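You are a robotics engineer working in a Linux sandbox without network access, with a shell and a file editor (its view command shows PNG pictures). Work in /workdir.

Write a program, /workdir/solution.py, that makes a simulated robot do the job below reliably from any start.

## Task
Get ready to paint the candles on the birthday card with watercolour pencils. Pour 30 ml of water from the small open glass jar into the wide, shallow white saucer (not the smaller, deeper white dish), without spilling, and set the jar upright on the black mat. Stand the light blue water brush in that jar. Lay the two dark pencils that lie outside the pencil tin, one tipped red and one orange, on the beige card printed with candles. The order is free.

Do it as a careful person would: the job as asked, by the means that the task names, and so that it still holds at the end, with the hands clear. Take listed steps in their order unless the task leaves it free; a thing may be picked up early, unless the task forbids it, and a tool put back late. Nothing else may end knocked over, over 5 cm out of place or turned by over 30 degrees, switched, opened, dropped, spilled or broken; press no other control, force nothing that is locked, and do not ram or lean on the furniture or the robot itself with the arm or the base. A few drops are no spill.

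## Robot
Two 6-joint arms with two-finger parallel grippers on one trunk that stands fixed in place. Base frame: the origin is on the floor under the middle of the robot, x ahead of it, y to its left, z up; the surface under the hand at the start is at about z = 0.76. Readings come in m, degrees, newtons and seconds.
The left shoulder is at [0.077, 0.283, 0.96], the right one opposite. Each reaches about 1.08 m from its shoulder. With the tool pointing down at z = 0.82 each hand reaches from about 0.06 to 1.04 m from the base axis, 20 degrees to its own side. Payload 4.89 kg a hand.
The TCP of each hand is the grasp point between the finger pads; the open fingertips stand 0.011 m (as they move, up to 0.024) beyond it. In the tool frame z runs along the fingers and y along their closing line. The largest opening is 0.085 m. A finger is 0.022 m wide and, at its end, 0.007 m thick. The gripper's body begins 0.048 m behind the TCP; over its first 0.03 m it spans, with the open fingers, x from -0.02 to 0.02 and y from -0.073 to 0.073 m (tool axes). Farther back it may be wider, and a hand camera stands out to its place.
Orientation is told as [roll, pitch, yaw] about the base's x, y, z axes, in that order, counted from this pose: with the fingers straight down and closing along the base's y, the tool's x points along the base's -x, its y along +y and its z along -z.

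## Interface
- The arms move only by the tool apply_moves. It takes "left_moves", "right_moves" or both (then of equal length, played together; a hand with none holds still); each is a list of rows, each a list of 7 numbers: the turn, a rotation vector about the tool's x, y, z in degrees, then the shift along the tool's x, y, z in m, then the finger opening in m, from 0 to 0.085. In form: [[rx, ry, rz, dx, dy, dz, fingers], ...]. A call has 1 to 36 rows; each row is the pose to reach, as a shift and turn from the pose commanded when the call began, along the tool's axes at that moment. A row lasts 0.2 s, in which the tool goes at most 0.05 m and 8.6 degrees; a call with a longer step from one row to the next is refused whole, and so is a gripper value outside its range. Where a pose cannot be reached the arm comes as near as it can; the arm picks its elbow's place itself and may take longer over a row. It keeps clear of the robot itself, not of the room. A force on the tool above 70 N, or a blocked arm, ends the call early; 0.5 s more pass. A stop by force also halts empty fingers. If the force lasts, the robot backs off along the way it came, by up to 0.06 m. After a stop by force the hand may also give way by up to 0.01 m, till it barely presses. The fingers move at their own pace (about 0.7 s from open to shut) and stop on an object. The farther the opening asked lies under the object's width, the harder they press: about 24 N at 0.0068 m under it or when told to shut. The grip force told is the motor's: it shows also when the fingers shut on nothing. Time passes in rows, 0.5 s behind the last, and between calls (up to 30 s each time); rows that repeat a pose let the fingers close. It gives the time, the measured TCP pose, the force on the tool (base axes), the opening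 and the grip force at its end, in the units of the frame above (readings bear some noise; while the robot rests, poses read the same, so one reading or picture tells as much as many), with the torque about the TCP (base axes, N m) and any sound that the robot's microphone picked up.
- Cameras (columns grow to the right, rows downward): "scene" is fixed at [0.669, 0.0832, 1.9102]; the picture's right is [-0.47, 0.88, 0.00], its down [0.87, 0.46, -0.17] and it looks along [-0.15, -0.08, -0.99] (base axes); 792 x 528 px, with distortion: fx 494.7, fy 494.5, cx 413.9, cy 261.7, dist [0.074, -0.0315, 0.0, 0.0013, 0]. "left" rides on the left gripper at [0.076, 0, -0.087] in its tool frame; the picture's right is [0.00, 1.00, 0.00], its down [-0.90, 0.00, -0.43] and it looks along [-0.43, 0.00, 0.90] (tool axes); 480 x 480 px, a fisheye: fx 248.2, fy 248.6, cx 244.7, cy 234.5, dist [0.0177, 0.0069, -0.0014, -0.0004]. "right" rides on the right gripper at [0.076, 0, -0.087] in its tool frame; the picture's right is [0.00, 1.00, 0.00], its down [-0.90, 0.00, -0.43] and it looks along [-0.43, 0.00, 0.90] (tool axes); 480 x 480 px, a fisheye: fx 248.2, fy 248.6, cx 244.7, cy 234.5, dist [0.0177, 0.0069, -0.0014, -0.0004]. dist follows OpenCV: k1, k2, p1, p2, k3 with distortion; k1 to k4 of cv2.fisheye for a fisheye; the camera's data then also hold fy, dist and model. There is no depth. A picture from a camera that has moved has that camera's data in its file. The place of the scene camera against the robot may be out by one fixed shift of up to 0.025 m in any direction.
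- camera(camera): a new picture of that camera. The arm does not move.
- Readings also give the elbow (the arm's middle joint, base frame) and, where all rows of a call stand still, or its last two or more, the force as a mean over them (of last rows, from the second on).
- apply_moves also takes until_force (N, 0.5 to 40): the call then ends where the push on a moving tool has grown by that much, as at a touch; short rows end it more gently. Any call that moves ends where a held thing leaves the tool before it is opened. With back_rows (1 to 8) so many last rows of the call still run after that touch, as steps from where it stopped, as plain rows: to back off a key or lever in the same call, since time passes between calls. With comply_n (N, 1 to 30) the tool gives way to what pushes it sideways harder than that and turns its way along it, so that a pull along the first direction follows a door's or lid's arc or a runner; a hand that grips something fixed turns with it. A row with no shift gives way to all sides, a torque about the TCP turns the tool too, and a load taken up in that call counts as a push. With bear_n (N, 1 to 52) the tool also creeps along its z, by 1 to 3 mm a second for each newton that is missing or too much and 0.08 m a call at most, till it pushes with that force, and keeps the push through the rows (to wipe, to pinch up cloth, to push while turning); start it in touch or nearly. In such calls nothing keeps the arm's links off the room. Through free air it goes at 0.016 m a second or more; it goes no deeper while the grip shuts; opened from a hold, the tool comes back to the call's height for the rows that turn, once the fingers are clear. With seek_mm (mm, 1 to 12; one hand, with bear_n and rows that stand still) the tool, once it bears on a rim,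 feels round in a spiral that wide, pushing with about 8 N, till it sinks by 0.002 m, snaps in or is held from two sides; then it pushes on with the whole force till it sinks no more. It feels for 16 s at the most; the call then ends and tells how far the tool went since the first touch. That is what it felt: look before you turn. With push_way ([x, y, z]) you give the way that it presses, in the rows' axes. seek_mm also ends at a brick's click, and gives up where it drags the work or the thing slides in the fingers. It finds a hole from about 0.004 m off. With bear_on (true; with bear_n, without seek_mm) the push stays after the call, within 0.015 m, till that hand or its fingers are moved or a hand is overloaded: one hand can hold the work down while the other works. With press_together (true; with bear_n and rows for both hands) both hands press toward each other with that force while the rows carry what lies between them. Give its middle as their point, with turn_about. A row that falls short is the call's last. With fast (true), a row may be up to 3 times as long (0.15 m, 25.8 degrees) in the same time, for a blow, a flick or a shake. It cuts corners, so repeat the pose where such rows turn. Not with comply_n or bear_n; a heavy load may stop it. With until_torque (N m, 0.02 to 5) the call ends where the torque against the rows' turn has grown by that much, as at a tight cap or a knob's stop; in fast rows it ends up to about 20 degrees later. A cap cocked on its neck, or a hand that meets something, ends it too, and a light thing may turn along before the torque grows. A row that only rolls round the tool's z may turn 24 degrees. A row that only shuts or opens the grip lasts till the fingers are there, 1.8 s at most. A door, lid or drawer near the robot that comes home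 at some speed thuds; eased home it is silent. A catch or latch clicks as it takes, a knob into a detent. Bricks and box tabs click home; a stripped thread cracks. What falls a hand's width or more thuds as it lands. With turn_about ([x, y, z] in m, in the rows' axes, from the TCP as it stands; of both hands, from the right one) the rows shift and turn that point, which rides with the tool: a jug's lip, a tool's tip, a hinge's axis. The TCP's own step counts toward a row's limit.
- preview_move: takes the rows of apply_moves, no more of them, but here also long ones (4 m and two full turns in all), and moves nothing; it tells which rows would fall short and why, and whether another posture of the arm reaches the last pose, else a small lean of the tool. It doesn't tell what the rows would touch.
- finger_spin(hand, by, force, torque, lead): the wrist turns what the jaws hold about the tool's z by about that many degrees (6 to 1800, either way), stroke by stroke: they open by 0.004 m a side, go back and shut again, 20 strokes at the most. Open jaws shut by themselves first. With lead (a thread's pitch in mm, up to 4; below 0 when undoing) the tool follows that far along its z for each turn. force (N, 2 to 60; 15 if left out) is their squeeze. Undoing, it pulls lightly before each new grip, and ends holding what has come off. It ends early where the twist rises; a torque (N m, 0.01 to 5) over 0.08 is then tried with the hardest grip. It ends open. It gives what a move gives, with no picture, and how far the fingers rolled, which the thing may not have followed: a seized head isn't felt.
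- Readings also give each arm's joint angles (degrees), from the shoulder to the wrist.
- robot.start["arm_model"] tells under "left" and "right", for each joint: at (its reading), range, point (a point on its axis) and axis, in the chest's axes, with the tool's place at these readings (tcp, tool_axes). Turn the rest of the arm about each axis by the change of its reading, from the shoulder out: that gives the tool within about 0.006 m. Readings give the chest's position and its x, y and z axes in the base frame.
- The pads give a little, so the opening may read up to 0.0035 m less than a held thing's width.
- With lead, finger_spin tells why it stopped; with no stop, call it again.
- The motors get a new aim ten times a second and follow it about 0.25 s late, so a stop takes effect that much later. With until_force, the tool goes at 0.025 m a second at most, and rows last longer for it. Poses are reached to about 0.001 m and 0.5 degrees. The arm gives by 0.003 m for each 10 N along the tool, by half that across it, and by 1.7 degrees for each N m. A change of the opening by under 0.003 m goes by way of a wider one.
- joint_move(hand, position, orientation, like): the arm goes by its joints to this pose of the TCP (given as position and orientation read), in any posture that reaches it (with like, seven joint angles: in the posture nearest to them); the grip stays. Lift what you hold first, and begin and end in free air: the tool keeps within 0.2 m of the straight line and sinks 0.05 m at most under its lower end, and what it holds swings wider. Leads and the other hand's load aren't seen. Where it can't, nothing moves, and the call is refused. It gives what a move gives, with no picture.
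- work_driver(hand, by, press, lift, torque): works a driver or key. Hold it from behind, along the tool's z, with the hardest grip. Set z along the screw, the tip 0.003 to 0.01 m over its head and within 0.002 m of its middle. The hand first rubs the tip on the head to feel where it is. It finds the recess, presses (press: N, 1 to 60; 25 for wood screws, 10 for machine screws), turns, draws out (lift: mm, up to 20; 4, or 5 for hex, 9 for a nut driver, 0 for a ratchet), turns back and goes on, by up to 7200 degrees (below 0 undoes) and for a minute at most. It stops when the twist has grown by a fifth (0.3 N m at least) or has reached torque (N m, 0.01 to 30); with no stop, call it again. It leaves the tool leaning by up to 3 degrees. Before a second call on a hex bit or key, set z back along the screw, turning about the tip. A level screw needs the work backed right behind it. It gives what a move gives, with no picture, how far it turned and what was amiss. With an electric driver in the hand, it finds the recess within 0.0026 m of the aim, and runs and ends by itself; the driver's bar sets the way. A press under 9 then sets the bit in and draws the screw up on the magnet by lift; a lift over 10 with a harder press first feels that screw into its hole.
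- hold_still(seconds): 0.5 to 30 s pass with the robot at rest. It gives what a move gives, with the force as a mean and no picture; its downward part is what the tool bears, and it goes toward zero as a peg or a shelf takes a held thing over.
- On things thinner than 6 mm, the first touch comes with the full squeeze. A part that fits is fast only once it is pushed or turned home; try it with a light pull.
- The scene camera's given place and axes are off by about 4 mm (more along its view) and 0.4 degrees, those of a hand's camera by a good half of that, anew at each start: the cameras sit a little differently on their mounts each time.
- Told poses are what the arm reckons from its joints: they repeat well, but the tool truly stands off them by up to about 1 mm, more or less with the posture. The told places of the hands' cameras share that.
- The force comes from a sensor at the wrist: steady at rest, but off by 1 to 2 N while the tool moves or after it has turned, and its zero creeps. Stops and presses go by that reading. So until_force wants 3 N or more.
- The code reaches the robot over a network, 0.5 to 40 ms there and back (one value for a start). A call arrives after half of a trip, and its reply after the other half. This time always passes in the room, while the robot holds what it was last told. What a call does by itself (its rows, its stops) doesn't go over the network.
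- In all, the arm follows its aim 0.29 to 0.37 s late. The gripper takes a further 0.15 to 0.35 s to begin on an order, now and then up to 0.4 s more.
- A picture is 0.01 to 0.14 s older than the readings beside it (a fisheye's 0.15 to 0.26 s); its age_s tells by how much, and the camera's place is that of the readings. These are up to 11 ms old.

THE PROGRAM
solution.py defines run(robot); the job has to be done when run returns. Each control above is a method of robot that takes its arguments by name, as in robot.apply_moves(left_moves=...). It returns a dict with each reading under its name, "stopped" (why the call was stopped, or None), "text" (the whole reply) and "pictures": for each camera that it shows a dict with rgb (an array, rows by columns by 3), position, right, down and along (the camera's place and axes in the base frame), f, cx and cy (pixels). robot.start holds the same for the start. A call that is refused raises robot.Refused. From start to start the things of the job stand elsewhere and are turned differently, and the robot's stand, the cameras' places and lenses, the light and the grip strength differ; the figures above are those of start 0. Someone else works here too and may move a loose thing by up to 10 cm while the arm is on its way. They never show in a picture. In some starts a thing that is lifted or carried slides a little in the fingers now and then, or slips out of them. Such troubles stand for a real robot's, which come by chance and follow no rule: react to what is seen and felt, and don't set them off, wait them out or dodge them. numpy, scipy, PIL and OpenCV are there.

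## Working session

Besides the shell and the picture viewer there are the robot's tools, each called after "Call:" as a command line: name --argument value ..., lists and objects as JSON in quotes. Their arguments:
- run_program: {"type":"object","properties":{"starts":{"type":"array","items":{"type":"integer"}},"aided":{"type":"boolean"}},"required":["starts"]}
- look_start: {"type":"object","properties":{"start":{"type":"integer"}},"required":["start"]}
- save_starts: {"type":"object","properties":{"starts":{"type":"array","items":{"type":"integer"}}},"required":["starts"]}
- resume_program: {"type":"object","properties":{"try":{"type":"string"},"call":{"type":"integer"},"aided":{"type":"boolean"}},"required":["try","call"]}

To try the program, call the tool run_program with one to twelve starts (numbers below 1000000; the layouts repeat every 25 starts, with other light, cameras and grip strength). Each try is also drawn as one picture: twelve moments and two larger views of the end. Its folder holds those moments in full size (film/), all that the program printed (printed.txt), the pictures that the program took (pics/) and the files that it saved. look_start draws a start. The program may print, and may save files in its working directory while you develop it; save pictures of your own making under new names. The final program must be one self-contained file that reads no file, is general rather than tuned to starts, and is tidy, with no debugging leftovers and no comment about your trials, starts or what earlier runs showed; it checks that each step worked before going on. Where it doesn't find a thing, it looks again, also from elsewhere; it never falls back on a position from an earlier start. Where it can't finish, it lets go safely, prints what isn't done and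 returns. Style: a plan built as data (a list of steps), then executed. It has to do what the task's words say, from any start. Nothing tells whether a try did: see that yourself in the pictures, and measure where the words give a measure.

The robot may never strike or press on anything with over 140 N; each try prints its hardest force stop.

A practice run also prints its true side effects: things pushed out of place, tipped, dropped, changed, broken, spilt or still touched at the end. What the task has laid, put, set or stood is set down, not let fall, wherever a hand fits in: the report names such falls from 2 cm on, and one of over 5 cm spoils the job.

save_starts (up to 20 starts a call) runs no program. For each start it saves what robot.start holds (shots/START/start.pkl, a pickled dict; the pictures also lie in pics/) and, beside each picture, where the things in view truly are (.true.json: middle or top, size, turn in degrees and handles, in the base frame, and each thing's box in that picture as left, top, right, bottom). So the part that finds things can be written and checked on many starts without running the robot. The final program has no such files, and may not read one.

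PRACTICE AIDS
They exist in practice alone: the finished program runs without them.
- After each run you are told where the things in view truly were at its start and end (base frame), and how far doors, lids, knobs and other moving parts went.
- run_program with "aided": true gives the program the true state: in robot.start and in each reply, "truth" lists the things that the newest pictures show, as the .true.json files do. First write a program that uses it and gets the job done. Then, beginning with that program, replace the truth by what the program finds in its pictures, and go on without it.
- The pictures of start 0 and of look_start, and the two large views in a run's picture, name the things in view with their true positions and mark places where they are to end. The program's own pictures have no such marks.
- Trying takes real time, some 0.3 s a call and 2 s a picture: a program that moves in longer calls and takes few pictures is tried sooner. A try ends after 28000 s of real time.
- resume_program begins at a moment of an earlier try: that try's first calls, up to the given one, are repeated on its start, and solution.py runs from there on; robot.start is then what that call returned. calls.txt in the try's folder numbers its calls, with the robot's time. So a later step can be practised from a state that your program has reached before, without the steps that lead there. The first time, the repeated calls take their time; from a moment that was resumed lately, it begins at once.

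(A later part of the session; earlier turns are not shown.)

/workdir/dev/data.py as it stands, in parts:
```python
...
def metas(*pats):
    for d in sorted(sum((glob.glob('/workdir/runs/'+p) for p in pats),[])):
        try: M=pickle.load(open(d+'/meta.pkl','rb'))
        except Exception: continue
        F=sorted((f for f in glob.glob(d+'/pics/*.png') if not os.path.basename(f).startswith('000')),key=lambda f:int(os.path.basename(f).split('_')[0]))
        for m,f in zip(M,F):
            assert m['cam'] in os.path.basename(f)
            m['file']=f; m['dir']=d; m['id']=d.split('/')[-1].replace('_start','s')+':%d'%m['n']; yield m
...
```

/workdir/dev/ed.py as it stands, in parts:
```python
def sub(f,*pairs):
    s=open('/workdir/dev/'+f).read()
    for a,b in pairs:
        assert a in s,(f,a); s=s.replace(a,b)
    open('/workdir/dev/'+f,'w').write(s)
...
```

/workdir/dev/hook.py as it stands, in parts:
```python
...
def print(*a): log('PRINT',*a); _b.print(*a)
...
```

```bash
cd /workdir; cat dev/p2_arm.py dev/p3_desk.py
```

```text
# ------------------------------------------------------------------------------------------ arms

TOOL_DOWN = np.diag([-1.0, 1.0, -1.0])
OPEN = 0.085
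FINGERTIP = 0.024           # how far nearly shut fingertips stand beyond the TCP
TRAVEL_Z = 0.93             # an empty hand crosses the work area above this height


class Arm:
    """One arm with its gripper and camera, moved through poses in the base frame."""

    HAND, WRIST, SIDESTEP, SPAN = 0.242, 0.1, 0.134, 0.813

    def __init__(self, robot, side):
        self.robot, self.side = robot, side
        self.sign = 1 if side == "left" else -1
        self.base = np.add(robot.start["chest position"], robot.start["arm_model"][side]["point"][0])
        self.rest = Pose(np.array([0.38, 0.52 * self.sign, 1.06]), 0.0, 0.0)
        self.reading = robot.start
        self.opening = OPEN
        self.pose = Pose(None, 0.0, 0.0)
        self.camera_offset, self.white_balance = np.zeros(3), np.ones(3)
        self._adopt_reading(1.0)

    @property
    def gap(self):
        return self.reading[self.side + "_finger_gap"]

    def measured(self):
        angles = self.reading[self.side + "_orientation"]
        axes = Rotation.from_euler("xyz", angles, degrees=True).as_matrix() @ TOOL_DOWN
        return np.array(self.reading[self.side + "_position"]), axes

    def _adopt_reading(self, share):
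        """Rows count from the commanded pose; draws the record of it toward the measured one."""
        at, axes = self.measured()
        if share == 1.0:
            self.at, self.axes = at, axes
            yaw = self.pose.yaw + wrap(bearing(axes[:, 1]) - 90 - self.pose.yaw)
            self.pose = Pose(at, yaw, bearing([-axes[2, 2], axes[2, 0]]))
        else:
            error = Rotation.from_matrix(axes @ self.axes.T).as_rotvec()
            self.axes = Rotation.from_rotvec(share * error).as_matrix() @ self.axes
            self.at = self.at + share * (at - self.at)

    def facing(self, xy):
        """The yaw at which the hand points along the arm when it is over xy."""
        way = np.subtract(xy[:2], self.base[:2])
        sidestep = min(1.0, self.SIDESTEP / np.linalg.norm(way))
        return bearing(way) + self.sign * np.degrees(np.arcsin(sidestep))

    def strain(self, *poses):
        """How awkward the worst of these poses is: about 0 to 1, infinite if out of reach."""
        worst = 0.0
        for pose in poses:
            up = turn(pose.yaw, pose.pitch)[:, 2]
            wrist = pose.at + self.HAND * up
            facing = self.facing(wrist)
            across = point(heading(facing + 90), 0)
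            link = np.cross(across, up)
            forearm_end = wrist - self.WRIST * link / np.linalg.norm(link)
            way = forearm_end - self.base
            stretch = np.linalg.norm(way - across * (way @ across))
            ahead = way[:2] @ heading(facing)
            roll = abs(pose.yaw - facing)
            if stretch > self.SPAN or ahead < 0.1 or roll > 160 or forearm_end[2] < TABLE_Z + 0.125:
                return np.inf
            worst = max(worst, (stretch - 0.78) / 0.033, (0.25 - ahead) / 0.15, (roll - 110) / 50)
        return worst

    def follow(self, poses, opening=None, **options):
        """Goes through the poses, one a row. Returns why it stopped early, or None."""
        self.opening = self.opening if opening is None else opening
        calls = -(-len(poses) // 36)
        for part in np.array_split(np.arange(len(poses)), calls):
            rows = []
            for index in part:
                pose = poses[index]
                axes = turn(pose.yaw, pose.pitch) @ TOOL_DOWN
                spin = Rotation.from_matrix(self.axes.T @ axes).as_rotvec(degrees=True)
                rows.append(np.r_[spin, self.axes.T @ (pose.at - self.at), self.opening].tolist())
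            self.reading = self.robot.apply_moves(**{self.side + "_moves": rows}, **options)
            self.pose, self.at, self.axes = pose, pose.at, axes
            if self.reading["stopped"]:
                self._adopt_reading(1.0)
                return self.reading["stopped"]
            if any("out of reach" in key for key in self.reading):
                self._adopt_reading(1.0)
                if distance(self.at, pose.at) > 0.004:
                    return "out of reach"
            elif distance(self.measured()[0], pose.at) > 0.012:
                self._adopt_reading(1.0)
                return "off its way"
            elif pose.at[2] > TABLE_Z + 0.07:
                self._adopt_reading(0.3)
        return None

    def line(self, goal, pace, spin, ease=True):
        """Rows from here to goal, of at most pace metres and spin degrees each."""
        start = self.pose
        steps = max(distance(start.at, goal.at) / pace,
                    np.hypot(goal.yaw - start.yaw, goal.pitch - start.pitch) / spin)
        count = max(1, int(np.ceil(steps * (np.pi / 2 if ease else 1))))
        shares = np.arange(1, count + 1) / count
        if ease:
            shares = (1 - np.cos(np.pi * shares)) / 2
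        return [between(start, goal, share) for share in shares]

    def move(self, goal, opening=None, pace=0.046, spin=8.0):
        stopped = self.follow(self.line(goal, pace, spin), opening)
        if stopped:
            raise Trouble(f"the {self.side} hand did not get there: {stopped}")

    def feel(self, goal, force=5.0, pace=0.003):
        """Creeps toward goal. Returns True if something was touched on the way."""
        return bool(self.follow(self.line(goal, pace, 3.0, ease=False), until_force=force))

    def grip(self, opening):
        self.follow([self.pose], opening)
        return self.gap

    def travel(self, goal):
        """Takes the empty hand to goal, over the top of whatever stands between."""
        if distance(self.pose.at[:2], goal.at[:2]) > 0.06 or abs(self.pose.yaw - goal.yaw) > 30:
            for end in (self.pose, goal):
                if end.at[2] < TRAVEL_Z - 0.005:
                    self.move(self.within_reach(end._replace(at=point(end.at, TRAVEL_Z))))
        self.move(goal, OPEN)

    def within_reach(self, pose):
        """The pose itself, or one shifted along the arm as far as it takes to reach it."""
        inward = point(-heading(self.facing(pose.at)), 0)
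        options = [pose._replace(at=pose.at + way * shift * inward)
                   for shift in np.arange(0, 0.2, 0.01) for way in (1, -1)]
        return next((option for option in options if self.strain(option) < np.inf), pose)

    def park(self):
        if distance(self.pose.at, self.rest.at) > 0.01:
            self.travel(self.rest)

    def look(self):
        return View(self.robot.camera(camera=self.side)["pictures"][self.side], self)


# ------------------------------------------------------------------------------------- the table

WORK_AREA = [(0.15, 1.15), (-0.55, 0.75)]
MAT_AREA = [(0.55, 1.1), (-0.1, 0.45)]      # where the middle of the mat may be
LOOKOUTS = {"left": [(0.62, 0.18, 1.14, -20), (0.80, 0.18, 1.06, -25), (0.47, 0.36, 1.10, 0)],
            "right": [(0.62, -0.13, 1.14, -20), (0.80, -0.05, 1.06, -25), (0.47, -0.1, 1.10, 0)]}
LOOKOUT_SHIFTS = [(0, 0, 0), (0.05, 0.1, -0.06), (-0.05, -0.1, -0.06)]


def inside(xy, sheet, size, margin=0.0):
    """Whether xy lies on a rectangular sheet, at least margin from its edges."""
    offset = point(xy[:2] - sheet.at, 0) @ turn(sheet.angle)
    return bool(np.all(np.abs(offset[:2]) < np.divide(size, 2) - margin))


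def cheapest(options, what):
    """Of (cost, choice) pairs, the choice that costs least."""
    cost, choice = min(options, key=lambda option: option[0], default=(np.inf, None))
    if cost == np.inf:
        raise Trouble(f"no way to {what}")
    return choice


class Desk:
    """The two arms, and what they have seen of the table and done to it."""

    def __init__(self, robot):
        self.robot = robot
        self.arms = [Arm(robot, "left"), Arm(robot, "right")]
        self.known = {}             # the latest sighting of each thing
        self.surveys = 0
        self.spots = []             # clear places on the mat for the jar, the best first
        self.hold = None            # a JarHold while the jar is in a hand
        self.lug_yaws = []          # yaws of a hand at which it met the jar's wire lugs ...
        self.clear_yaws = []        # ... and at which it did not
        self.fill = None            # ml in the jar before pouring
        self.poured = 0.0
        self.pencils = []           # other sightings of loose pencils
        self.laid = []              # the pencils seen on the card

    def use(self, arm):
        for other in self.arms:
            if other is not arm:
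                other.park()
        return arm

    def survey(self):
        """Looks over the whole table, each time from somewhat different places."""
        views = []
        for arm in self.arms:
            for *at, pitch in LOOKOUTS[arm.side]:
                pose = Pose(np.add(at, LOOKOUT_SHIFTS[self.surveys % len(LOOKOUT_SHIFTS)]), 0.0, pitch)
                self.use(arm).travel(arm.within_reach(pose))
                views.append(arm.look())
            if not self.surveys:
                arm.camera_offset, arm.white_balance = camera_shift(views[-3:-1]), colour_gains(views[-3])
                for view in views[-3:]:
                    view.calibrate(arm)
        self.surveys += 1
        if "mat" not in self.known and not self.sight("mat", views, MAT_AREA):
            return
        on_mat = [(middle - size / 2, middle + size / 2) for middle, size in zip(self.known["mat"].at, MAT_SIZE)]
        for name in ("card", "jar", "brush"):
            self.sight(name, views, on_mat) or self.sight(name, views, WORK_AREA)
        self.sight("saucer", views, WORK_AREA)
        self.pencils = [pencil for view in views for pencil in self.loose_pencils(view, WORK_AREA)]
        self.next_pencil()
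        if not self.spots:
            self.choose_spots(views[0])

    def choose_spots(self, view):
        places, room = clear_spots(view, self.known["mat"])
        near = self.known.get("saucer", self.known["mat"]).at
        cost = places[:, 0] + 0.3 * np.linalg.norm(places - near, axis=1) - 4 * np.minimum(room, 0.07)
        for index in np.argsort(cost):
            if room[index] > 0.055 and all(distance(places[index], spot) > 0.09 for spot in self.spots):
                self.spots.append(places[index])

    def sight(self, name, views, area=None):
        """Looks for a thing in pictures, by default near its last place. Returns it, or None."""
        finder = {"mat": find_mat, "card": find_card, "saucer": find_saucer, "jar": find_jar,
                  "brush": find_brush, "pencil": self.loose_pencils}[name]
        last = self.known.pop(name, None)
        found = [thing for view in views for thing in finder(view, area or around(last.at, 0.12))]
        if found:
            found.sort(key=lambda thing: -thing.score)
            best = [thing for thing in found if thing.score > 0.8 * found[0].score]
            self.known[name] = found[0] if area else min(best, key=lambda thing: distance(thing.at, last.at))
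        return self.known.get(name)

    def next_pencil(self):
        """Turns to the likeliest of the pencils from the last survey that have not been tried."""
        self.known.pop("pencil", None)
        if self.pencils:
            best = self.known["pencil"] = max(self.pencils, key=lambda pencil: pencil.score)
            self.pencils = [pencil for pencil in self.pencils if distance(pencil.at, best.at) > 0.02]

    def loose_pencils(self, view, area):
        return [pencil for pencil in find_pencils(view, area) if not self.on_card(pencil)]

    def on_card(self, pencil):
        ends = [pencil.at + way * PENCIL_LENGTH / 2 * heading(pencil.angle) for way in (1, -1)]
        return "card" in self.known and all(inside(end, self.known["card"], CARD_SIZE) for end in ends)

    def surface(self, xy):
        return MAT_Z if inside(xy, self.where("mat"), MAT_SIZE, -0.015) else TABLE_Z

    def where(self, name):
        """The thing as last seen; if it is lost, the table is searched for it."""
        for _ in LOOKOUT_SHIFTS:
            if name not in self.known:
                self.survey()
        if name not in self.known:
            raise Trouble(f"the {name} is not to be found")
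        return self.known[name]

    def look_at(self, xy, height=TRAVEL_Z, swing=0):
        """Takes a hand over xy and returns its picture."""
        options = []
        for arm, pitch, back in product(self.arms, (-25, -10), np.arange(0, 0.3, 0.02)):
            yaw = arm.facing(xy) + swing
            pose = Pose(point(xy - back * heading(yaw), height), yaw, pitch)
            detour = distance(arm.pose.at, pose.at) + (distance(arm.pose.at, arm.rest.at) < 0.01) * 0.3
            options.append((0.3 * arm.strain(pose) + 10 * back + (pitch + 25) / 50 + detour, (arm, pose)))
        arm, pose = cheapest(options, "look there")
        self.use(arm).travel(pose)
        return arm.look()

    def inspect(self, name, height=TRAVEL_Z):
        """Looks at a thing from close by, wherever it is now. Returns it and the picture."""
        for swing in (0, 30, -30):
            view = self.look_at(self.where(name).at, height, swing)
            if self.sight(name, [view]):
                return self.known[name], view
        raise Trouble(f"the {name} cannot be made out from close by")

    def approach(self, name, plan, heights):
        """Brings a hand down over a thing in stages and aims anew from a picture at each.
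        plan(sighting) gives the arm and its grasp. Returns them, and the last picture."""
        for _ in range(4):
            thing = self.where(name)
            arm, grasp = plan(thing)
            for height in heights:
                self.use(arm).travel(arm.within_reach(raised(grasp, height)))
                view = arm.look()
                last, thing = thing, self.sight(name, [view])
                if not thing or distance(thing.at, last.at) > 0.012 or abs(wrap(thing.angle - last.angle, 180)) > 10:
                    break
                grasp = Pose(grasp.at + point(thing.at - last.at, 0), grasp.yaw + wrap(thing.angle - last.angle, 180),
                             grasp.pitch)
            else:
                return arm, grasp, view
        raise Trouble(f"the {name} is never where it was last seen")
```

```bash
cd /workdir; cat dev/p4_jar.py dev/stub.py dev/hook.py
```

```text
# --------------------------------------------------------------------------------------- the jar

POUR_ML, POUR_TOLERANCE = 30.0, 4.0
JAR_KEEPS = [(24, 59), (30.5, 55), (40, 50), (47, 46), (72, 32)]    # (ml, the tilt that leaves them in)
JAR_GRIP = 0.022            # height of the TCP over the jar's foot, about that of its centre of mass
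JAR_HOVER = 0.053           # from the grasp up to where the fingers are clear of the rim
JAR_CARRY_Z = MAT_Z + 0.023
POUR_PITCH = -25            # of the hand on the upright jar; its camera then sees into the mouth
STEEPEST_PITCH = -44


class JarHold:
    """The jar in a hand. A jar's Pose is that of the middle of its foot, with its tilt as the pitch."""

    def __init__(self, arm, firm):
        self.arm, self.firm, self.first_yaw = arm, firm, arm.pose.yaw
        self.pitch = arm.pose.pitch                             # the hand's when the jar is upright
        self.foot = np.array([0, 0, MAT_Z - arm.pose.at[2]])    # from the TCP, in the jar's axes
        self.watch = JarWatch(arm.look(), arm.pose, self.foot)

    @property
    def pose(self):
        hand = self.arm.pose
        tilt = hand.pitch - self.pitch
        return Pose(hand.at + turn(hand.yaw, tilt) @ self.foot, hand.yaw, tilt)

    def hand(self, jar):
        return jar_hand(jar, self.pitch, self.foot)

    def move(self, jar, pace=0.02, spin=5.0):
        """Takes the jar to a pose, then looks how it sits in the fingers. Returns the picture."""
        self.arm.move(self.hand(jar), pace=pace, spin=spin)
        return self.check()

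    def check(self):
        view = self.arm.look()
        seat = self.watch.update(view) if self.arm.gap > 0.06 else None
        if not seat:
            self.firm = False
            raise Trouble("the jar has slipped out of the fingers")
        self.foot, self.pitch = seat
        if distance(self.foot, [0, 0, -JAR_GRIP]) > 0.012 or abs(self.pitch - POUR_PITCH) > 10:
            self.firm = False
        return view

    def carry(self, xy, yaw):
        """Carries the jar upright and low, in short legs. Returns the last picture."""
        goal = Pose(point(xy, JAR_CARRY_Z), yaw, 0.0)
        for _ in range(50):
            jar = self.pose
            if jar.at[2] < JAR_CARRY_Z - 0.004:
                self.move(Pose(point(jar.at, JAR_CARRY_Z), jar.yaw, 0.0), pace=0.008)
                continue
            legs = np.ceil(max(distance(jar.at, goal.at) / 0.045, abs(jar.yaw - yaw) / 25, 1))
            view = self.move(between(jar, goal, 1 / legs)._replace(pitch=0.0))
            if distance(self.pose.at, goal.at) < 0.004:
                return view
        raise Trouble("the jar does not stay put in the fingers")


def jar_hand(jar, pitch, foot=(0, 0, -JAR_GRIP)):
    return Pose(jar.at - turn(jar.yaw, jar.pitch) @ foot, jar.yaw, max(pitch + jar.pitch, STEEPEST_PITCH - 1))


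def pouring(saucer, yaw, tilt):
    """The jar's pose with its lip over the saucer's middle and its foot just clear of the rim."""
    lip = point(saucer, JAR_CARRY_Z + JAR_HEIGHT * np.cos(np.radians(tilt)))
    return Pose(lip - turn(yaw, tilt) @ [JAR_RADIUS, 0, JAR_HEIGHT], yaw, tilt)


def pour_options(arm, saucer):
    yaws = [(abs(swing) / 60, arm.facing(saucer) + swing) for swing in range(-60, 61, 15)]
    return [(cost + arm.strain(*(jar_hand(pouring(saucer, yaw, tilt), POUR_PITCH) for tilt in (0, 30, 58))), yaw)
            for cost, yaw in yaws]


def stand_options(arm, xy, pitch, yaws=range(-60, 61, 5)):
    """Costs of the yaws at which the arm might take or leave an upright jar at xy."""
    grasps = [jar_hand(Pose(point(xy, MAT_Z), yaw, 0), pitch) for yaw in yaws]
    return [(arm.strain(grasp, raised(grasp, JAR_HOVER)) + abs(grasp.yaw - arm.facing(xy)) / 60, grasp.yaw)
            for grasp in grasps]


def plan_jar_grasp(desk, jar):
    """Prefers a grasp to pour with; failing that, one to fetch the jar nearer with."""
    options = []
    for arm, pitch in product(desk.arms, (POUR_PITCH, -32, -38, STEEPEST_PITCH)):
        onward = min(stand_options(arm, desk.spots[0], pitch))[0] + (POUR_PITCH - pitch) / 20
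        onward += min(min(pour_options(arm, desk.known["saucer"].at))[0], 5) if pitch == POUR_PITCH else 5
        for cost, yaw in stand_options(arm, jar.at, pitch):
            cost += sum(10 * ramp(abs(wrap(yaw - lug, 180)), 65, 20) for lug in desk.lug_yaws)
            cost += min((ramp(abs(wrap(yaw - clear, 180)), 0, 20) for clear in desk.clear_yaws), default=0)
            options.append((cost + onward, (arm, jar_hand(Pose(point(jar.at, MAT_Z), yaw, 0), pitch))))
    return cheapest(options, "reach the jar")


def take_jar(desk):
    """Grips the jar, if possible by its bare glass. Two wire lugs stand out from its neck; they are
    felt as a touch on the way down or as too wide a grip, and the hand then tries another side."""
    desk.where("saucer")
    desk.inspect("jar")
    while True:
        arm, grasp, view = desk.approach("jar", partial(plan_jar_grasp, desk), [JAR_HOVER])
        if desk.fill is None and grasp.pitch == POUR_PITCH:
            desk.fill = water_in_jar(view, desk.known["jar"])
        arm.move(raised(grasp, JAR_HOVER - 0.003))
        touched = arm.feel(grasp)
        if touched:
            arm.move(raised(arm.pose, 0.002))
        if arm.grip(0) < 0.066:
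            raise Trouble("the fingers missed the jar")
        clean = not touched and arm.gap < 2 * JAR_RADIUS + 0.001
        (desk.clear_yaws if clean else desk.lug_yaws).append(grasp.yaw)
        other_side = plan_jar_grasp(desk, desk.known["jar"])[1].yaw
        if clean or any(abs(wrap(other_side - lug, 180)) < 30 for lug in desk.lug_yaws):
            desk.hold = JarHold(arm, firm=clean and grasp.pitch == POUR_PITCH)
            return
        release(arm, OPEN, JAR_HOVER)


def set_jar_down(desk):
    """Stands the jar on a clear spot of the mat."""
    if not desk.hold:
        take_jar(desk)
    hold, arm = desk.hold, desk.hold.arm
    for spot in desk.spots:
        cost, yaw = min(stand_options(arm, spot, hold.pitch))
        if cost == np.inf:
            continue
        hold.carry(spot, yaw)
        arm.feel(hold.hand(Pose(point(spot, MAT_Z - 0.005), yaw, 0.0)), pace=0.002)
        if hold.pose.at[2] < MAT_Z + 0.006:
            release_jar(desk)
            return
    raise Trouble("no spot on the mat is clear for the jar")


def release_jar(desk):
    hold, desk.hold = desk.hold, None
    swing = hold.arm.pose.yaw - hold.first_yaw
    desk.lug_yaws, desk.clear_yaws = ([yaw + swing for yaw in yaws] for yaws in (desk.lug_yaws, desk.clear_yaws))
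    desk.known["jar"] = Sighting(hold.pose.at[:2], 0.0, 0.0)
    release(hold.arm, OPEN, JAR_HOVER)


def tip_jar(desk, saucer, yaw):
    """Tips the jar, ever more slowly, to the tilt at which it keeps all but the wanted water."""
    hold, (amounts, tilts) = desk.hold, np.transpose(JAR_KEEPS)
    target = np.interp(desk.fill - POUR_ML, amounts, tilts)
    for _ in range(14):
        missing = target - hold.pose.pitch
        if missing < 0.6 or not hold.firm:
            break
        stride = missing if missing < 3 else min(missing / 2, 15)
        hold.move(pouring(saucer, yaw, hold.pose.pitch + stride), pace=0.005, spin=3 if missing > 25 else 1)
        if stride == missing:
            desk.robot.hold_still(seconds=3)
            hold.check()
        desk.poured = max(desk.poured, desk.fill - np.interp(-hold.pose.pitch, -tilts, amounts))
    for tilt in np.linspace(hold.pose.pitch, 0, 5)[1:]:
        hold.move(pouring(saucer, yaw, tilt), pace=0.005, spin=3)


def pour_water(desk):
    desk.inspect("saucer")
    take_jar(desk)
    for _ in range(3):
        saucer = desk.known["saucer"]
        cost, yaw = min(pour_options(desk.hold.arm, saucer.at))
        if cost == np.inf or not desk.hold.firm:
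            break
        view = desk.hold.carry(pouring(saucer.at, yaw, 0).at, yaw)
        seen = saucer_past_jar(view, desk.hold.pose, saucer)
        if not seen:
            break
        desk.known["saucer"] = seen
        if distance(seen.at, saucer.at) < 0.008:
            tip_jar(desk, saucer.at, yaw)
            break
    set_jar_down(desk)


def water_is_poured(desk):
    return desk.poured > POUR_ML - POUR_TOLERANCE


def jar_is_on_mat(desk):
    jar, _ = desk.inspect("jar")
    return inside(jar.at, desk.where("mat"), MAT_SIZE, JAR_RADIUS) and not inside(jar.at, desk.where("card"), CARD_SIZE, -JAR_RADIUS)




def water_in_jar(view,jar): return 70.0
def saucer_past_jar(view,pose,saucer): return Sighting(np.array(TRUTH['mixing saucer']['centre'][:2]),0,1)
class JarWatch:
    def __init__(s,view,pose,foot): s.foot,s.pitch=foot,pose.pitch
    def update(s,view):
        Q=view.tool_axes; y,p=bearing(Q[:,1])-90,bearing([-Q[2,2],Q[2,0]]); T=TRUTH['water jar']
        if p-s.pitch>8 and abs(T['tilt']-(p-s.pitch))>1.2: s.pitch=p-T['tilt']
        f=(np.array(T['centre'])-view.tcp)@turn(y,p-s.pitch)-[0,0,0.026]; f[1]=0
        if distance(f,s.foot)>0.002: s.foot=f
        return s.foot,s.pitch


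# ---- development hook
import pickle as _pickle, sys as _sys
_META=[]; TRUTH={}; _ST={'n':0,'last':None}
def log(*a):
    with open('log.txt','a') as f: _b.print('%3d %5.1f %4.0f'%(_ST['n'],_ST['last']['t'],_time.time()-_ST.setdefault('t0',_time.time())),*[np.round(x,4) if isinstance(x,(np.ndarray,float)) else x for x in a],file=f)
class _Spy:
    def __init__(s,robot):
        s._r=robot; s.start=robot.start; s.Refused=robot.Refused; _ST['last']=robot.start; s._note(robot.start)
    def _note(s,rep):
        for t in rep.get('truth') or []:
            if t['name']!='craft mat' or 'top' in t: TRUTH[t['name']]=t
    def __getattr__(s,name):
        def call(**kw):
            rep=getattr(s._r,name)(**kw); _ST['n']+=1; s._note(rep)
            if 't' in rep: _ST['last']=rep
            if rep.get('stopped'): log('STOP',rep['stopped'][:150],rep.get('left_force'),rep.get('right_force'))
            for k,v in rep.items():
                if any(w in k for w in ('reach','sound','hear','micro','short')): log('NOTE',k,v)
            if name=='camera':
                f=_sys._getframe(); st=[]
                while f and len(st)<9: st.append(f.f_code.co_name); f=f.f_back
                L=_ST['last']; c=kw['camera']
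                keep=('water jar','mixing saucer','craft mat','water brush','scarlet pencil','orange pencil','birthday card')
                _META.append(dict(n=_ST['n'],cam=c,stack=st[2:],tag='/'.join(x for x in st[2:6] if x not in ('attempt','achieve','execute','<lambda>','run')),t=L['t'],fresh=[t['name'] for t in rep.get('truth') or []],truth={k:v for k,v in TRUTH.items() if k in keep},
                    reading={k:v for k,v in L.items() if k.startswith(c+'_')},pic={k:v for k,v in rep['pictures'][c].items() if k!='rgb'}))
                _log_view(_META[-1])
                _pickle.dump(_META,open('meta.pkl','wb'))
            return rep
        return call
def _log_view(m):
    if 'check' in m['stack'] or '__init__' in m['stack']:
        c=m['cam']; r=m['reading']; T=TRUTH['water jar']; Q=Rotation.from_euler('xyz',r[c+'_orientation'],degrees=True).as_matrix()@TOOL_DOWN
        y,p=bearing(Q[:,1])-90,bearing([-Q[2,2],Q[2,0]])
        if '__init__' in m['stack']: _ST['p0']=p
        log('  hold',m['stack'][2],np.round((np.array(T['centre'])-r[c+'_position'])@turn(y,p-_ST['p0'])*1000),'tilt',T['tilt'],'hand %.1f'%(p-_ST['p0']),'gap',r[c+'_finger_gap'],'y%.0f p%.0f'%(y,p))
import builtins as _b,time as _time
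def print(*a): log('PRINT',*a); _b.print(*a)
_sight=Desk.sight
def _s(self,name,views,area=None):
    t=_time.time(); r=_sight(self,name,views,area)
    ns={'mat':['craft mat'],'card':['birthday card'],'saucer':['mixing saucer'],'jar':['water jar'],'brush':['water brush'],'pencil':['scarlet pencil','orange pencil']}[name]
    log('sight',name,len(views),'NONE' if not r else '%s %.0f s%.2f err %.0f'%(np.round(r.at,3),r.angle,r.score,1000*min([distance(r.at,(TRUTH[n].get('centre') or TRUTH[n]['top'])[:2]) for n in ns if n in TRUTH]+[9])),'%.1fs'%(_time.time()-t))
    return r
Desk.sight=_s
_run=run
def run(robot):
    _run(_Spy(robot))
```

```bash
cd /workdir; cat dev/p5_rods.py dev/p6_plan.py; cat dev/data.py dev/ev.py dev/ed.py dev/lg.py
```

```text
# ----------------------------------------------------------------------------- pencils and brush

PENCIL_LIFT = 0.036         # clears all that lies on the table but the jar
BRUSH_LIFT = 0.065          # clears the jar too
BRUSH_SLOPE = 40            # of the brush as it rests on the jar's floor and rim
BRUSH_SEAT = 0.0195         # from the TCP to the axis of the held brush


def fingertips_at(tips):
    """The hand's pose when the lowest edges of its nearly shut fingertips are at this pose."""
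    lift = 0.011 * abs(np.sin(np.radians(tips.pitch)))
    return tips._replace(at=tips.at + [0, 0, lift] + FINGERTIP * turn(tips.yaw, tips.pitch)[:, 2])


def pinch(arm, grasp, width, squeeze, lift):
    """Picks a thin thing up from the table with the fingertips."""
    arm.move(raised(grasp, 0.02), width + 0.016)
    arm.grip(width + 0.016)
    if arm.feel(grasp):
        if arm.pose.at[2] > grasp.at[2] + 0.004:
            raise Trouble("something is in the way of the fingers")
        arm.move(raised(arm.pose, 0.001))
    arm.grip(squeeze)
    ensure_held(arm, width)
    arm.move(raised(grasp, lift), pace=0.015)
    ensure_held(arm, width)


def ensure_held(arm, width):
    if not max(width - 0.004, arm.opening + 0.0015) < arm.gap < width + 0.005:
        raise Trouble("the fingers do not hold what they should")


def release(arm, opening, rise):
    arm.grip(opening)
    arm.move(arm.within_reach(raised(arm.pose, rise)), pace=0.02)


def lanes(card):
    """Where the pencils may lie on the card, with the cost of lying off its middle."""
    return [(abs(aside) * 20, card.at + aside * heading(card.angle + 90)) for aside in (-0.02, 0.02, -0.045, 0.045)]


def lay_options(desk, arm, grasp, laid):
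    """Costs of the poses at which the pencil taken at grasp could be let go on the card."""
    card, options = desk.known["card"], []
    for (cost, lane), flip in product(lanes(card), (-180, 0, 180)):
        if all(abs((lane - other.at) @ heading(other.angle + 90)) > 0.028 for other in laid):
            pose = fingertips_at(Pose(point(lane, CARD_Z + 0.0025), card.angle + flip, grasp.pitch))
            options.append((cost + arm.strain(pose, raised(pose, 0.05)) + abs(pose.yaw - grasp.yaw) / 300, pose))
    return options


def plan_pencil_grasp(desk, laid, pencil):
    options = []
    desk.where("card")
    for arm, flip, pitch in product(desk.arms, (-360, -180, 0, 180, 360), (0, -10, -20, -30)):
        grasp = fingertips_at(Pose(point(pencil.at, desk.surface(pencil.at) + 0.0005), pencil.angle + flip, pitch))
        cost = arm.strain(grasp, raised(grasp, 0.05)) - pitch / 15 + distance(arm.base[:2], pencil.at)
        options += [(cost + onward, (arm, grasp)) for onward, _ in lay_options(desk, arm, grasp, laid)]
    return cheapest(options, "take the pencil to the card")


def way_round(arm, goal, jar):
    """The shortest way, with one bend at most, that keeps a held pencil clear of the jar."""
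    options = []
    for x, y, part in grid(*[np.arange(-0.3, 0.31, 0.05)] * 2, [0.5, 0, 1]):
        bend = between(arm.pose, goal, part)._replace(at=(arm.pose.at + goal.at) / 2 + [x, y, 0])
        way = [between(a, b, k / 12) for a, b in ((arm.pose, bend), (bend, goal)) for k in range(1, 13)]
        offsets = np.abs([point(jar.at - pose.at[:2], 0) @ turn(pose.yaw) for pose in way])
        gaps = np.hypot(np.maximum(offsets[:, 0] - PENCIL_LENGTH / 2, 0), offsets[:, 1]) - JAR_RADIUS
        length = distance(arm.pose.at, bend.at) + distance(bend.at, goal.at) + 0.02 * np.hypot(x, y)
        options.append((length + 0.02 * abs(part - 0.5) + 30 * np.maximum(0.035 - gaps, 0).sum(), way))
    for _, way in sorted(options, key=lambda option: option[0]):
        if arm.strain(*way) < np.inf:
            return [way[11], goal]
    raise Trouble("no way to carry the pencil to the card")


def pencils_on_card(desk):
    _, view = desk.inspect("card", height=0.96)
    desk.laid = [pencil for pencil in find_pencils(view, around(desk.known["card"].at, 0.1)) if desk.on_card(pencil)]
    return len(desk.laid)


def lay_pencil(desk):
    jar = desk.where("jar")
    arm, grasp, _ = desk.approach("pencil", partial(plan_pencil_grasp, desk, desk.laid), [0.13, 0.05])
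    pinch(arm, grasp, PENCIL_WIDTH, 0.0, PENCIL_LIFT)
    desk.next_pencil()
    for _ in range(3):
        card, goal = desk.known["card"], cheapest(lay_options(desk, arm, arm.pose, desk.laid), "reach the card")
        for pose in way_round(arm, goal._replace(at=point(goal.at, arm.pose.at[2])), jar):
            arm.move(pose, pace=0.03)
            ensure_held(arm, PENCIL_WIDTH)
        seen = find_card(arm.look(), around(card.at, 0.12), least=0.25)
        if not seen or distance(seen[0].at, card.at) < 0.012:
            break
        desk.known["card"] = seen[0]
    arm.feel(goal)
    release(arm, PENCIL_WIDTH + 0.016, 0.04)


def brush_hand(butt, yaw, slope, hold=BRUSH_HOLD, droop=0.0):
    """The hand's pose that puts the brush's butt there; droop is how it hangs in the fingers."""
    pitch = droop - slope
    return Pose(butt + turn(yaw, -slope)[:, 0] * hold + turn(yaw, pitch)[:, 2] * BRUSH_SEAT, yaw, pitch)


def brush_way_in(jar, yaw, *seat):
    """The hand's poses with the brush over the jar, inside it, and leaning on its floor and rim."""
    butts = [(-0.011, JAR_HEIGHT + 0.018), (-0.011, JAR_FLOOR + 0.022), (-0.0265, JAR_FLOOR + 0.005)]
    return [brush_hand(point(jar.at + ahead * heading(yaw), MAT_Z + up), yaw, BRUSH_SLOPE, *seat) for ahead, up in butts]


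def lean_options(desk, arm, yaw):
    """Costs of the headings in which the brush could lean out of the jar, best away from the card."""
    jar, options = desk.known["jar"], []
    for lean in arm.facing(jar.at) + np.arange(-120, 121, 15):
        over_card = ramp(abs(wrap(lean - bearing(desk.known["card"].at - jar.at))), 90, 0)
        options.append((arm.strain(*brush_way_in(jar, lean)) + abs(lean - yaw) / 300 + 0.5 * over_card, lean))
    return options


def plan_brush_grasp(desk, brush):
    butt = point(brush.at - BRUSH_LENGTH / 2 * heading(brush.angle), desk.surface(brush.at) + BRUSH_WIDTH / 2)
    options = []
    desk.where("jar"), desk.where("card")
    for arm, flip in product(desk.arms, (-360, 0, 360)):
        grasp = brush_hand(butt, brush.angle + flip, 0)
        cost = arm.strain(grasp, raised(grasp, BRUSH_LIFT)) + distance(arm.base[:2], brush.at)
        options.append((cost + min(lean_options(desk, arm, grasp.yaw))[0], (arm, grasp)))
    return cheapest(options, "take the brush to the jar")


def stand_brush(desk):
    arm, grasp, _ = desk.approach("brush", partial(plan_brush_grasp, desk), [0.13, 0.05])
    pinch(arm, grasp, 0.0155, 0.007, BRUSH_LIFT)
    del desk.known["brush"]
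    arm.look()
    for _ in range(3):
        jar = desk.known["jar"]
        over, inside_jar, resting = brush_way_in(jar, cheapest(lean_options(desk, arm, arm.pose.yaw), "reach the jar"))
        arm.move(over, pace=0.02)
        ensure_held(arm, 0.0155)
        seen = desk.sight("jar", [arm.look()])
        if not seen:
            break
        if distance(seen.at, jar.at) < 0.006:
            arm.feel(inside_jar) or arm.feel(resting, pace=0.002)
            arm.grip(0.02)
            arm.grip(0.045)
            arm.move(arm.within_reach(arm.pose._replace(at=arm.pose.at - 0.07 * arm.axes[:, 2])), pace=0.02)
            return
    arm.move(raised(grasp, BRUSH_LIFT), pace=0.02)
    raise Trouble("the jar is no longer under the brush")


def brush_is_in_jar(desk):
    jar, view = desk.inspect("jar", height=0.96)
    return brush_stands(view, jar) > 0.45


# -------------------------------------------------------------------------------------- the plan

ATTEMPTS = 6


def make_plan():
    look = Step("find the mat and a clear spot on it", Desk.survey, lambda desk: bool(desk.spots), [])
    pour = Step("pour 30 ml of water from the jar into the saucer", pour_water, water_is_poured, [look])
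    jar = Step("set the jar upright on the mat", set_jar_down, jar_is_on_mat, [look])
    first = Step("lay the first pencil on the card", lay_pencil, lambda desk: pencils_on_card(desk) >= 1, [look])
    second = Step("lay the second pencil on the card", lay_pencil, lambda desk: pencils_on_card(desk) >= 2, [first])
    brush = Step("stand the water brush in the jar", stand_brush, brush_is_in_jar, [jar])
    return [look, pour, jar, first, second, brush]


def let_go(desk):
    """Sets down whatever a hand still holds and lifts the open hand clear."""
    for arm in desk.arms:
        if arm.opening < OPEN and arm.gap > arm.opening + 0.003:
            arm.feel(fingertips_at(arm.pose._replace(at=point(arm.pose.at + FINGERTIP * arm.axes[:, 2], TABLE_Z))))
        if desk.hold and desk.hold.arm is arm:
            release_jar(desk)
        elif arm.opening < OPEN:
            release(arm, min(arm.gap + 0.016, OPEN), 0.06)
            arm.grip(OPEN)


def attempt(desk, work):
    """Returns what work(desk) does; after trouble it makes the hands safe and returns None."""
    try:
        return work(desk)
    except (Trouble, desk.robot.Refused) as trouble:
        print(f"Trouble: {trouble}")
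        if work is not let_go:
            attempt(desk, let_go)
        return None


def achieve(desk, step):
    """Repeats a step's action until its check passes."""
    for _ in range(ATTEMPTS):
        if attempt(desk, step.check):
            return True
        attempt(desk, step.action)
    return bool(attempt(desk, step.check))


def execute(plan, desk):
    """Works through the plan, then once more to mend what has been disturbed. Returns what is left."""
    undone = []
    for _ in range(2):
        failed, undone = undone, []
        for step in plan:
            if step in failed or any(need in undone for need in step.needs) or not achieve(desk, step):
                undone.append(step)
    return undone


def run(robot):
    desk = Desk(robot)
    undone = execute(make_plan(), desk)
    attempt(desk, lambda desk: desk.use(None))
    for step in undone:
        print(f"Not done: {step.goal}")
    if not undone:
        print(f"Done; about {desk.poured:.0f} ml poured.")
import pickle,glob,cv2,numpy as np,os
def metas(*pats):
    for d in sorted(sum((glob.glob('/workdir/runs/'+p) for p in pats),[])):
        try: M=pickle.load(open(d+'/meta.pkl','rb'))
        except Exception: continue
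        F=sorted((f for f in glob.glob(d+'/pics/*.png') if not os.path.basename(f).startswith('000')),key=lambda f:int(os.path.basename(f).split('_')[0]))
        for m,f in zip(M,F):
            assert m['cam'] in os.path.basename(f)
            m['file']=f; m['dir']=d; m['id']=d.split('/')[-1].replace('_start','s')+':%d'%m['n']; yield m
def rgb(m): return np.ascontiguousarray(cv2.imread(m['file'])[...,::-1])
def pic(m): return dict(m['pic'],rgb=rgb(m))
import json,types,sys
from scipy.spatial.transform import Rotation
def shots():
    for i in range(20):
        d=pickle.load(open(f'/workdir/shots/{i}/start.pkl','rb')); T={}
        for c in ('scene','left','right'):
            for t in json.load(open(f'/workdir/shots/{i}/pics/000_{c}.true.json'))['things']:
                if t['name']!='craft mat' or 'top' in t: T.setdefault(t['name'],t)
        for c in ('left','right','scene'):
            yield dict(id=f'shot{i}{c[0]}',cam=c,tag='shot' if c!='scene' else 'scene',truth=T,file=f'/workdir/shots/{i}/pics/000_{c}.png',dir=f'shot{i}',n=0,
                reading={k:v for k,v in d.items() if k.startswith(c+'_')},pic={k:v for k,v in d['pictures'][c].items() if k!='rgb'})
def load(*parts):
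    S=types.ModuleType('S'); src=''.join(open(f).read() for p in parts for f in sorted(glob.glob(f'/workdir/dev/{p}*.py')))
    open('/tmp/S.py','w').write(src); exec(compile(src,'/tmp/S.py','exec'),S.__dict__); return S
class FakeArm:
    def __init__(s,m,wb=(1,1,1),off=np.zeros(3)):
        s.side=c=m['cam']; s.reading=r=m['reading']; s.gap=r[c+'_finger_gap']; s.white_balance=np.float32(wb); s.camera_offset=off
    def measured(s):
        return np.array(s.reading[s.side+'_position']),Rotation.from_euler('xyz',s.reading[s.side+'_orientation'],degrees=True).as_matrix()@np.diag([-1.,1,-1])

_CAL={}
def views(S,M):
    """yield (m, view) with calibration from the same run's mid picture"""
    M=list(M)
    for m in M:
        if m['cam']=='scene': continue
        k=(m['dir'],m['cam'])
        if k not in _CAL:
            if m['tag']=='shot':
                v=S.View(pic(m),FakeArm(m)); g=S.colour_gains(v); _CAL[k]=(g if abs(np.log(g[0]/g[2]))<0.16 else np.ones(3),np.zeros(3))
            else:
                ref=[r for r in metas(os.path.basename(m['dir'])) if r['cam']==m['cam']][1:3]
                v=[S.View(pic(r),FakeArm(r)) for r in ref]; _CAL[k]=(S.colour_gains(v[0]),S.camera_shift(v))
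        yield m,S.View(pic(m),FakeArm(m,*_CAL[k]))
def old(d):
    for f in sorted(glob.glob(f'/workdir/runs/{d}/*.pkl')):
        r=pickle.load(open(f,'rb'))
        if 'right' not in r['pictures']: continue
        p=r['pictures']['right']; C=np.array([p['right'],p['down'],p['along']]).T; a=np.radians(25.45)
        Q=C@np.array([[0,1,0],[-np.cos(a),0,-np.sin(a)],[-np.sin(a),0,np.cos(a)]]); tcp=np.array(p['position'])-Q@[0.076,0,-0.0863]
        m=dict(cam='right',id=d+f[-16:],tag=os.path.basename(f).split('_')[1].split('.')[0],truth={t['name']:t for t in r['truth']},
               reading=dict(right_position=tcp,right_finger_gap=0.073,right_orientation=Rotation.from_matrix(Q@np.diag([-1.,1,-1])).as_euler('xyz',degrees=True)))
        yield m,p
import sys,time; sys.path.insert(0,'/workdir/dev')
from data import *; from mont import mont
S=load('p0','p1')
def rep(F,t,per=360):
    c=np.array(t.get('centre',t.get('top'))[:2])
    if not F: return 'none'
    f=F[0]; e=(f.at-c)*1000
    o=[g.score for g in F if S.distance(g.at,c)>0.03]
    return '%4.0f %4.0f %4.0f s%.2f/%.2f'%(*e,S.wrap(f.angle-t.get('yaw',0),per),f.score,max(o+[0]))
def sub(f,*pairs):
    s=open('/workdir/dev/'+f).read()
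    for a,b in pairs:
        assert a in s,(f,a); s=s.replace(a,b)
    open('/workdir/dev/'+f,'w').write(s)
def cut(f,a,b,new):
    s=open('/workdir/dev/'+f).read(); i=s.index(a); j=s.index(b,i) if b else len(s)
    open('/workdir/dev/'+f,'w').write(s[:i]+new+s[j:])
import sys,re,glob
for d in sorted(sum((glob.glob('/workdir/runs/'+p) for p in sys.argv[1:]),[])):
    print('==',d.split('/')[-1]); last=None
    for l in open(d+'/log.txt'):
        l=l.rstrip(); m=re.search(r'hold \S+ \[(.*)\] tilt (\d+) hand (\S+)',l)
        if m:
            v=[float(x) for x in m[1].split()]+[abs(float(m[2])-abs(float(m[3])))]
            if last is None or 'take_jar' in l or max(abs(a-b) for a,b in zip(v,last))>1.6: print(l); last=v
            continue
        m=re.search(r'sight (\w+).* s(\S+) err (\d+)',l)
        if m:
            last=None
            if int(m[3])<(8 if m[1]=='mat' else 4) and float(m[2])>{'jar':0.38,'mat':0.65}.get(m[1],0.83): continue
        print(re.sub(r'the force on the tool changed by.*line, .*?\[','touch [',l)[:170])
```

```bash
cd /workdir; cat dev/mont.py dev/show.py dev/t_hold.py; ls runs; python - <<'E'
import sys; sys.path.insert(0,'dev')
from ed import *
sub('data.py',("if r['cam']==m['cam']][1:3]","if r['cam']==m['cam']]; ref=ref[1:3] if os.path.basename(m['dir'])<'009' else ref[0:2]"))
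from data import *
for m in metas('011_start4'): print(m['id'],m['cam'],m['tag'],m['truth']['water jar']['tilt'])
print(m['truth']['water jar'], m['truth']['mixing saucer'])
E
cat runs/011_start4/printed.txt; ls runs/011_start4
```

```text
import sys,glob,pickle,cv2,numpy as np
def mont(ims,out,cols=3,labels=None):
    h=max(i.shape[0] for i in ims);w=max(i.shape[1] for i in ims)
    rows=-(-len(ims)//cols);M=np.zeros((rows*h,cols*w,3),np.uint8)
    for k,i in enumerate(ims):
        if i.ndim==2: i=np.dstack([i]*3)
        y,x=k//cols*h,k%cols*w;M[y:y+i.shape[0],x:x+i.shape[1]]=np.clip(i,0,255)
        if labels: cv2.putText(M,str(labels[k]),(x+4,y+14),0,0.45,(255,255,0),1)
    cv2.imwrite(out,M[...,::-1])
if __name__=='__main__':
    fs=sys.argv[1:]
    ims=[list(pickle.load(open(f,'rb'))['pictures'].values())[0]['rgb'] for f in fs]
    mont(ims,'/workdir/v/m.png',3,[f.split('/')[-1] for f in fs])
import sys; sys.path.insert(0,'/workdir/dev')
from data import *; from mont import mont
want=sys.argv[2:]
M=[m for m in metas(sys.argv[1]) if str(m['n']) in want or m['tag'] in want]
mont([rgb(m) for m in M],'/workdir/v/m.png',3 if len(M)!=4 and len(M)!=2 else 2,[m['id']+' '+str(m['tag']) for m in M])
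from ev import *
def seqs():
    for d in ('004_start8','006_start5','006_start7','006_start8','006_start9','006_start10'):
        V=[(m,S.View(p,FakeArm(m))) for m,p in old(d)]; i=[m['tag'] for m,v in V].index('grip'); yield d,V[i:i+9]
    for d in ('007*','008*5','008*7','008*9'):
        M=list(metas(d)); T=[m['tag'] for m in M]; yield d,list(views(S,M[T.index('grip'):T.index('down')+1]))
def pose(v):
    Q=v.tool_axes; return S.bearing(Q[:,1])-90,S.bearing([-Q[2,2],Q[2,0]])
for d,V in seqs():
    m,v=V[0]; y0,p0=pose(v); C0=np.array(m['truth']['water jar']['centre']); W=S.JarWatch(v,y0,S.point(v.tcp,S.MAT_Z)); r0=(C0-v.tcp)@S.turn(y0); print(d,round(p0),(r0*1000).round(1))
    for m,v in V[1:]:
        y,p=pose(v); T=m['truth']['water jar']; r=(np.array(T['centre'])-v.tcp)@S.turn(y,p-p0)-r0; t=time.time(); ok=W.update(v)
        print('  %-8s true %4.1f %5.1f %4.1f | %4.1f %4.1f %4.1f  m%.2f stay%.2f %s %.1f'%(m['tag'],r[0]*1000,r[2]*1000,T['tilt']-(p-p0),*(W.raw*[1000,1000,1]),W.match,W.stay,ok,W.slip[2]))
        if not ok: break
002_start0
003_start8
004_start8
005_start10
005_start33
005_start5
005_start8
005_start9
006_start10
006_start5
006_start7
006_start8
006_start9
007_start0
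008_start5
008_start7
008_start9
009_start1
009_start9
010_start9
011_start1
011_start10
011_start16
011_start17
011_start2
011_start4
011s4:3 left survey 0
011s4:5 left survey 0
011s4:7 left survey 0
011s4:10 right survey 0
011s4:12 right survey 0
011s4:14 right survey 0
011s4:16 right look_at/inspect/pour_water 0
011s4:18 right look_at/inspect/take_jar/pour_water 0
011s4:20 right approach/take_jar/pour_water 0
011s4:24 right __init__/take_jar/pour_water 0
011s4:26 right check/move/carry/pour_water 0
011s4:28 right check/move/carry/pour_water 0
011s4:30 right check/move/carry/pour_water 0
011s4:32 right check/move/carry/pour_water 0
011s4:34 right check/move/carry/pour_water 0
011s4:36 right check/move/carry/pour_water 0
011s4:38 right check/move/carry/pour_water 0
011s4:40 right check/move/carry/pour_water 0
011s4:42 right check/move/carry/pour_water 0
011s4:44 right check/move/carry/pour_water 1
011s4:46 right check/move/tip_jar/pour_water 15
011s4:48 right check/move/tip_jar/pour_water 30
011s4:50 right check/move/tip_jar/pour_water 40
011s4:52 right check/move/tip_jar/pour_water 45
011s4:54 right check/move/tip_jar/pour_water 47
011s4:56 right check/move/tip_jar/pour_water 50
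011s4:58 right check/tip_jar/pour_water 50
011s4:60 right check/move/tip_jar/pour_water 37
011s4:62 right check/move/tip_jar/pour_water 25
011s4:64 right check/move/tip_jar/pour_water 13
011s4:66 right check/move/tip_jar/pour_water 0
011s4:68 right check/move/carry/set_jar_down 1
011s4:70 right check/move/carry/set_jar_down 0
011s4:72 right check/move/carry/set_jar_down 0
011s4:74 right check/move/carry/set_jar_down 0
011s4:76 right check/move/carry/set_jar_down 0
011s4:78 right check/move/carry/set_jar_down 1
011s4:80 right check/move/carry/set_jar_down 0
011s4:82 right check/move/carry/set_jar_down 0
011s4:84 right check/move/carry/set_jar_down 1
011s4:86 right check/move/carry/set_jar_down 0
011s4:88 right check/move/carry/set_jar_down 1
011s4:93 right look_at/inspect/jar_is_on_mat 0
011s4:95 right look_at/inspect/pencils_on_card 0
011s4:99 left approach/lay_pencil 0
011s4:101 left approach/lay_pencil 0
011s4:109 left lay_pencil 0
011s4:114 left look_at/inspect/pencils_on_card 0
011s4:116 left look_at/inspect/pencils_on_card 0
011s4:119 left approach/lay_pencil 0
011s4:121 left approach/lay_pencil 0
011s4:129 left lay_pencil 0
011s4:134 left look_at/inspect/pencils_on_card 0
011s4:136 left look_at/inspect/brush_is_in_jar 0
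011s4:139 left approach/stand_brush 0
011s4:141 left approach/stand_brush 0
011s4:147 left stand_brush 0
011s4:149 left stand_brush 0
011s4:157 left look_at/inspect/brush_is_in_jar 0
011s4:159 left look_at/inspect/jar_is_on_mat 0
011s4:161 left look_at/inspect/pencils_on_card 0
011s4:163 left look_at/inspect/pencils_on_card 0
011s4:165 left look_at/inspect/brush_is_in_jar 0
{'name': 'water jar', 'centre': [0.68, 0.176, 0.788], 'size': [0.074, 0.084, 0.052], 'yaw': 145.0, 'tilt': 0, 'foot_top_z': [0.762, 0.814]} {'name': 'mixing saucer', 'centre': [0.626, -0.293, 0.768], 'size': [0.116, 0.116, 0.017], 'yaw': 97.0, 'tilt': 0, 'foot_top_z': [0.759, 0.777]}
Done; about 30 ml poured.
calls.txt
film
film.png
log.txt
meta.pkl
pics
printed.txt
solution.py
```

```bash
cd /workdir; python dev/show.py 011_start4 20 24 30 44 50 58; ls runs/011_start4/pics | head -30
```

```text
000_left.json
000_left.png
000_right.json
000_right.png
000_scene.json
000_scene.png
003_left.json
003_left.png
006_left.json
006_left.png
008_left.json
008_left.png
012_right.json
012_right.png
015_right.json
015_right.png
017_right.json
017_right.png
020_right.json
020_right.png
022_right.json
022_right.png
025_right.json
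025_right.png
030_right.json
030_right.png
032_right.json
032_right.png
035_right.json
035_right.png
```

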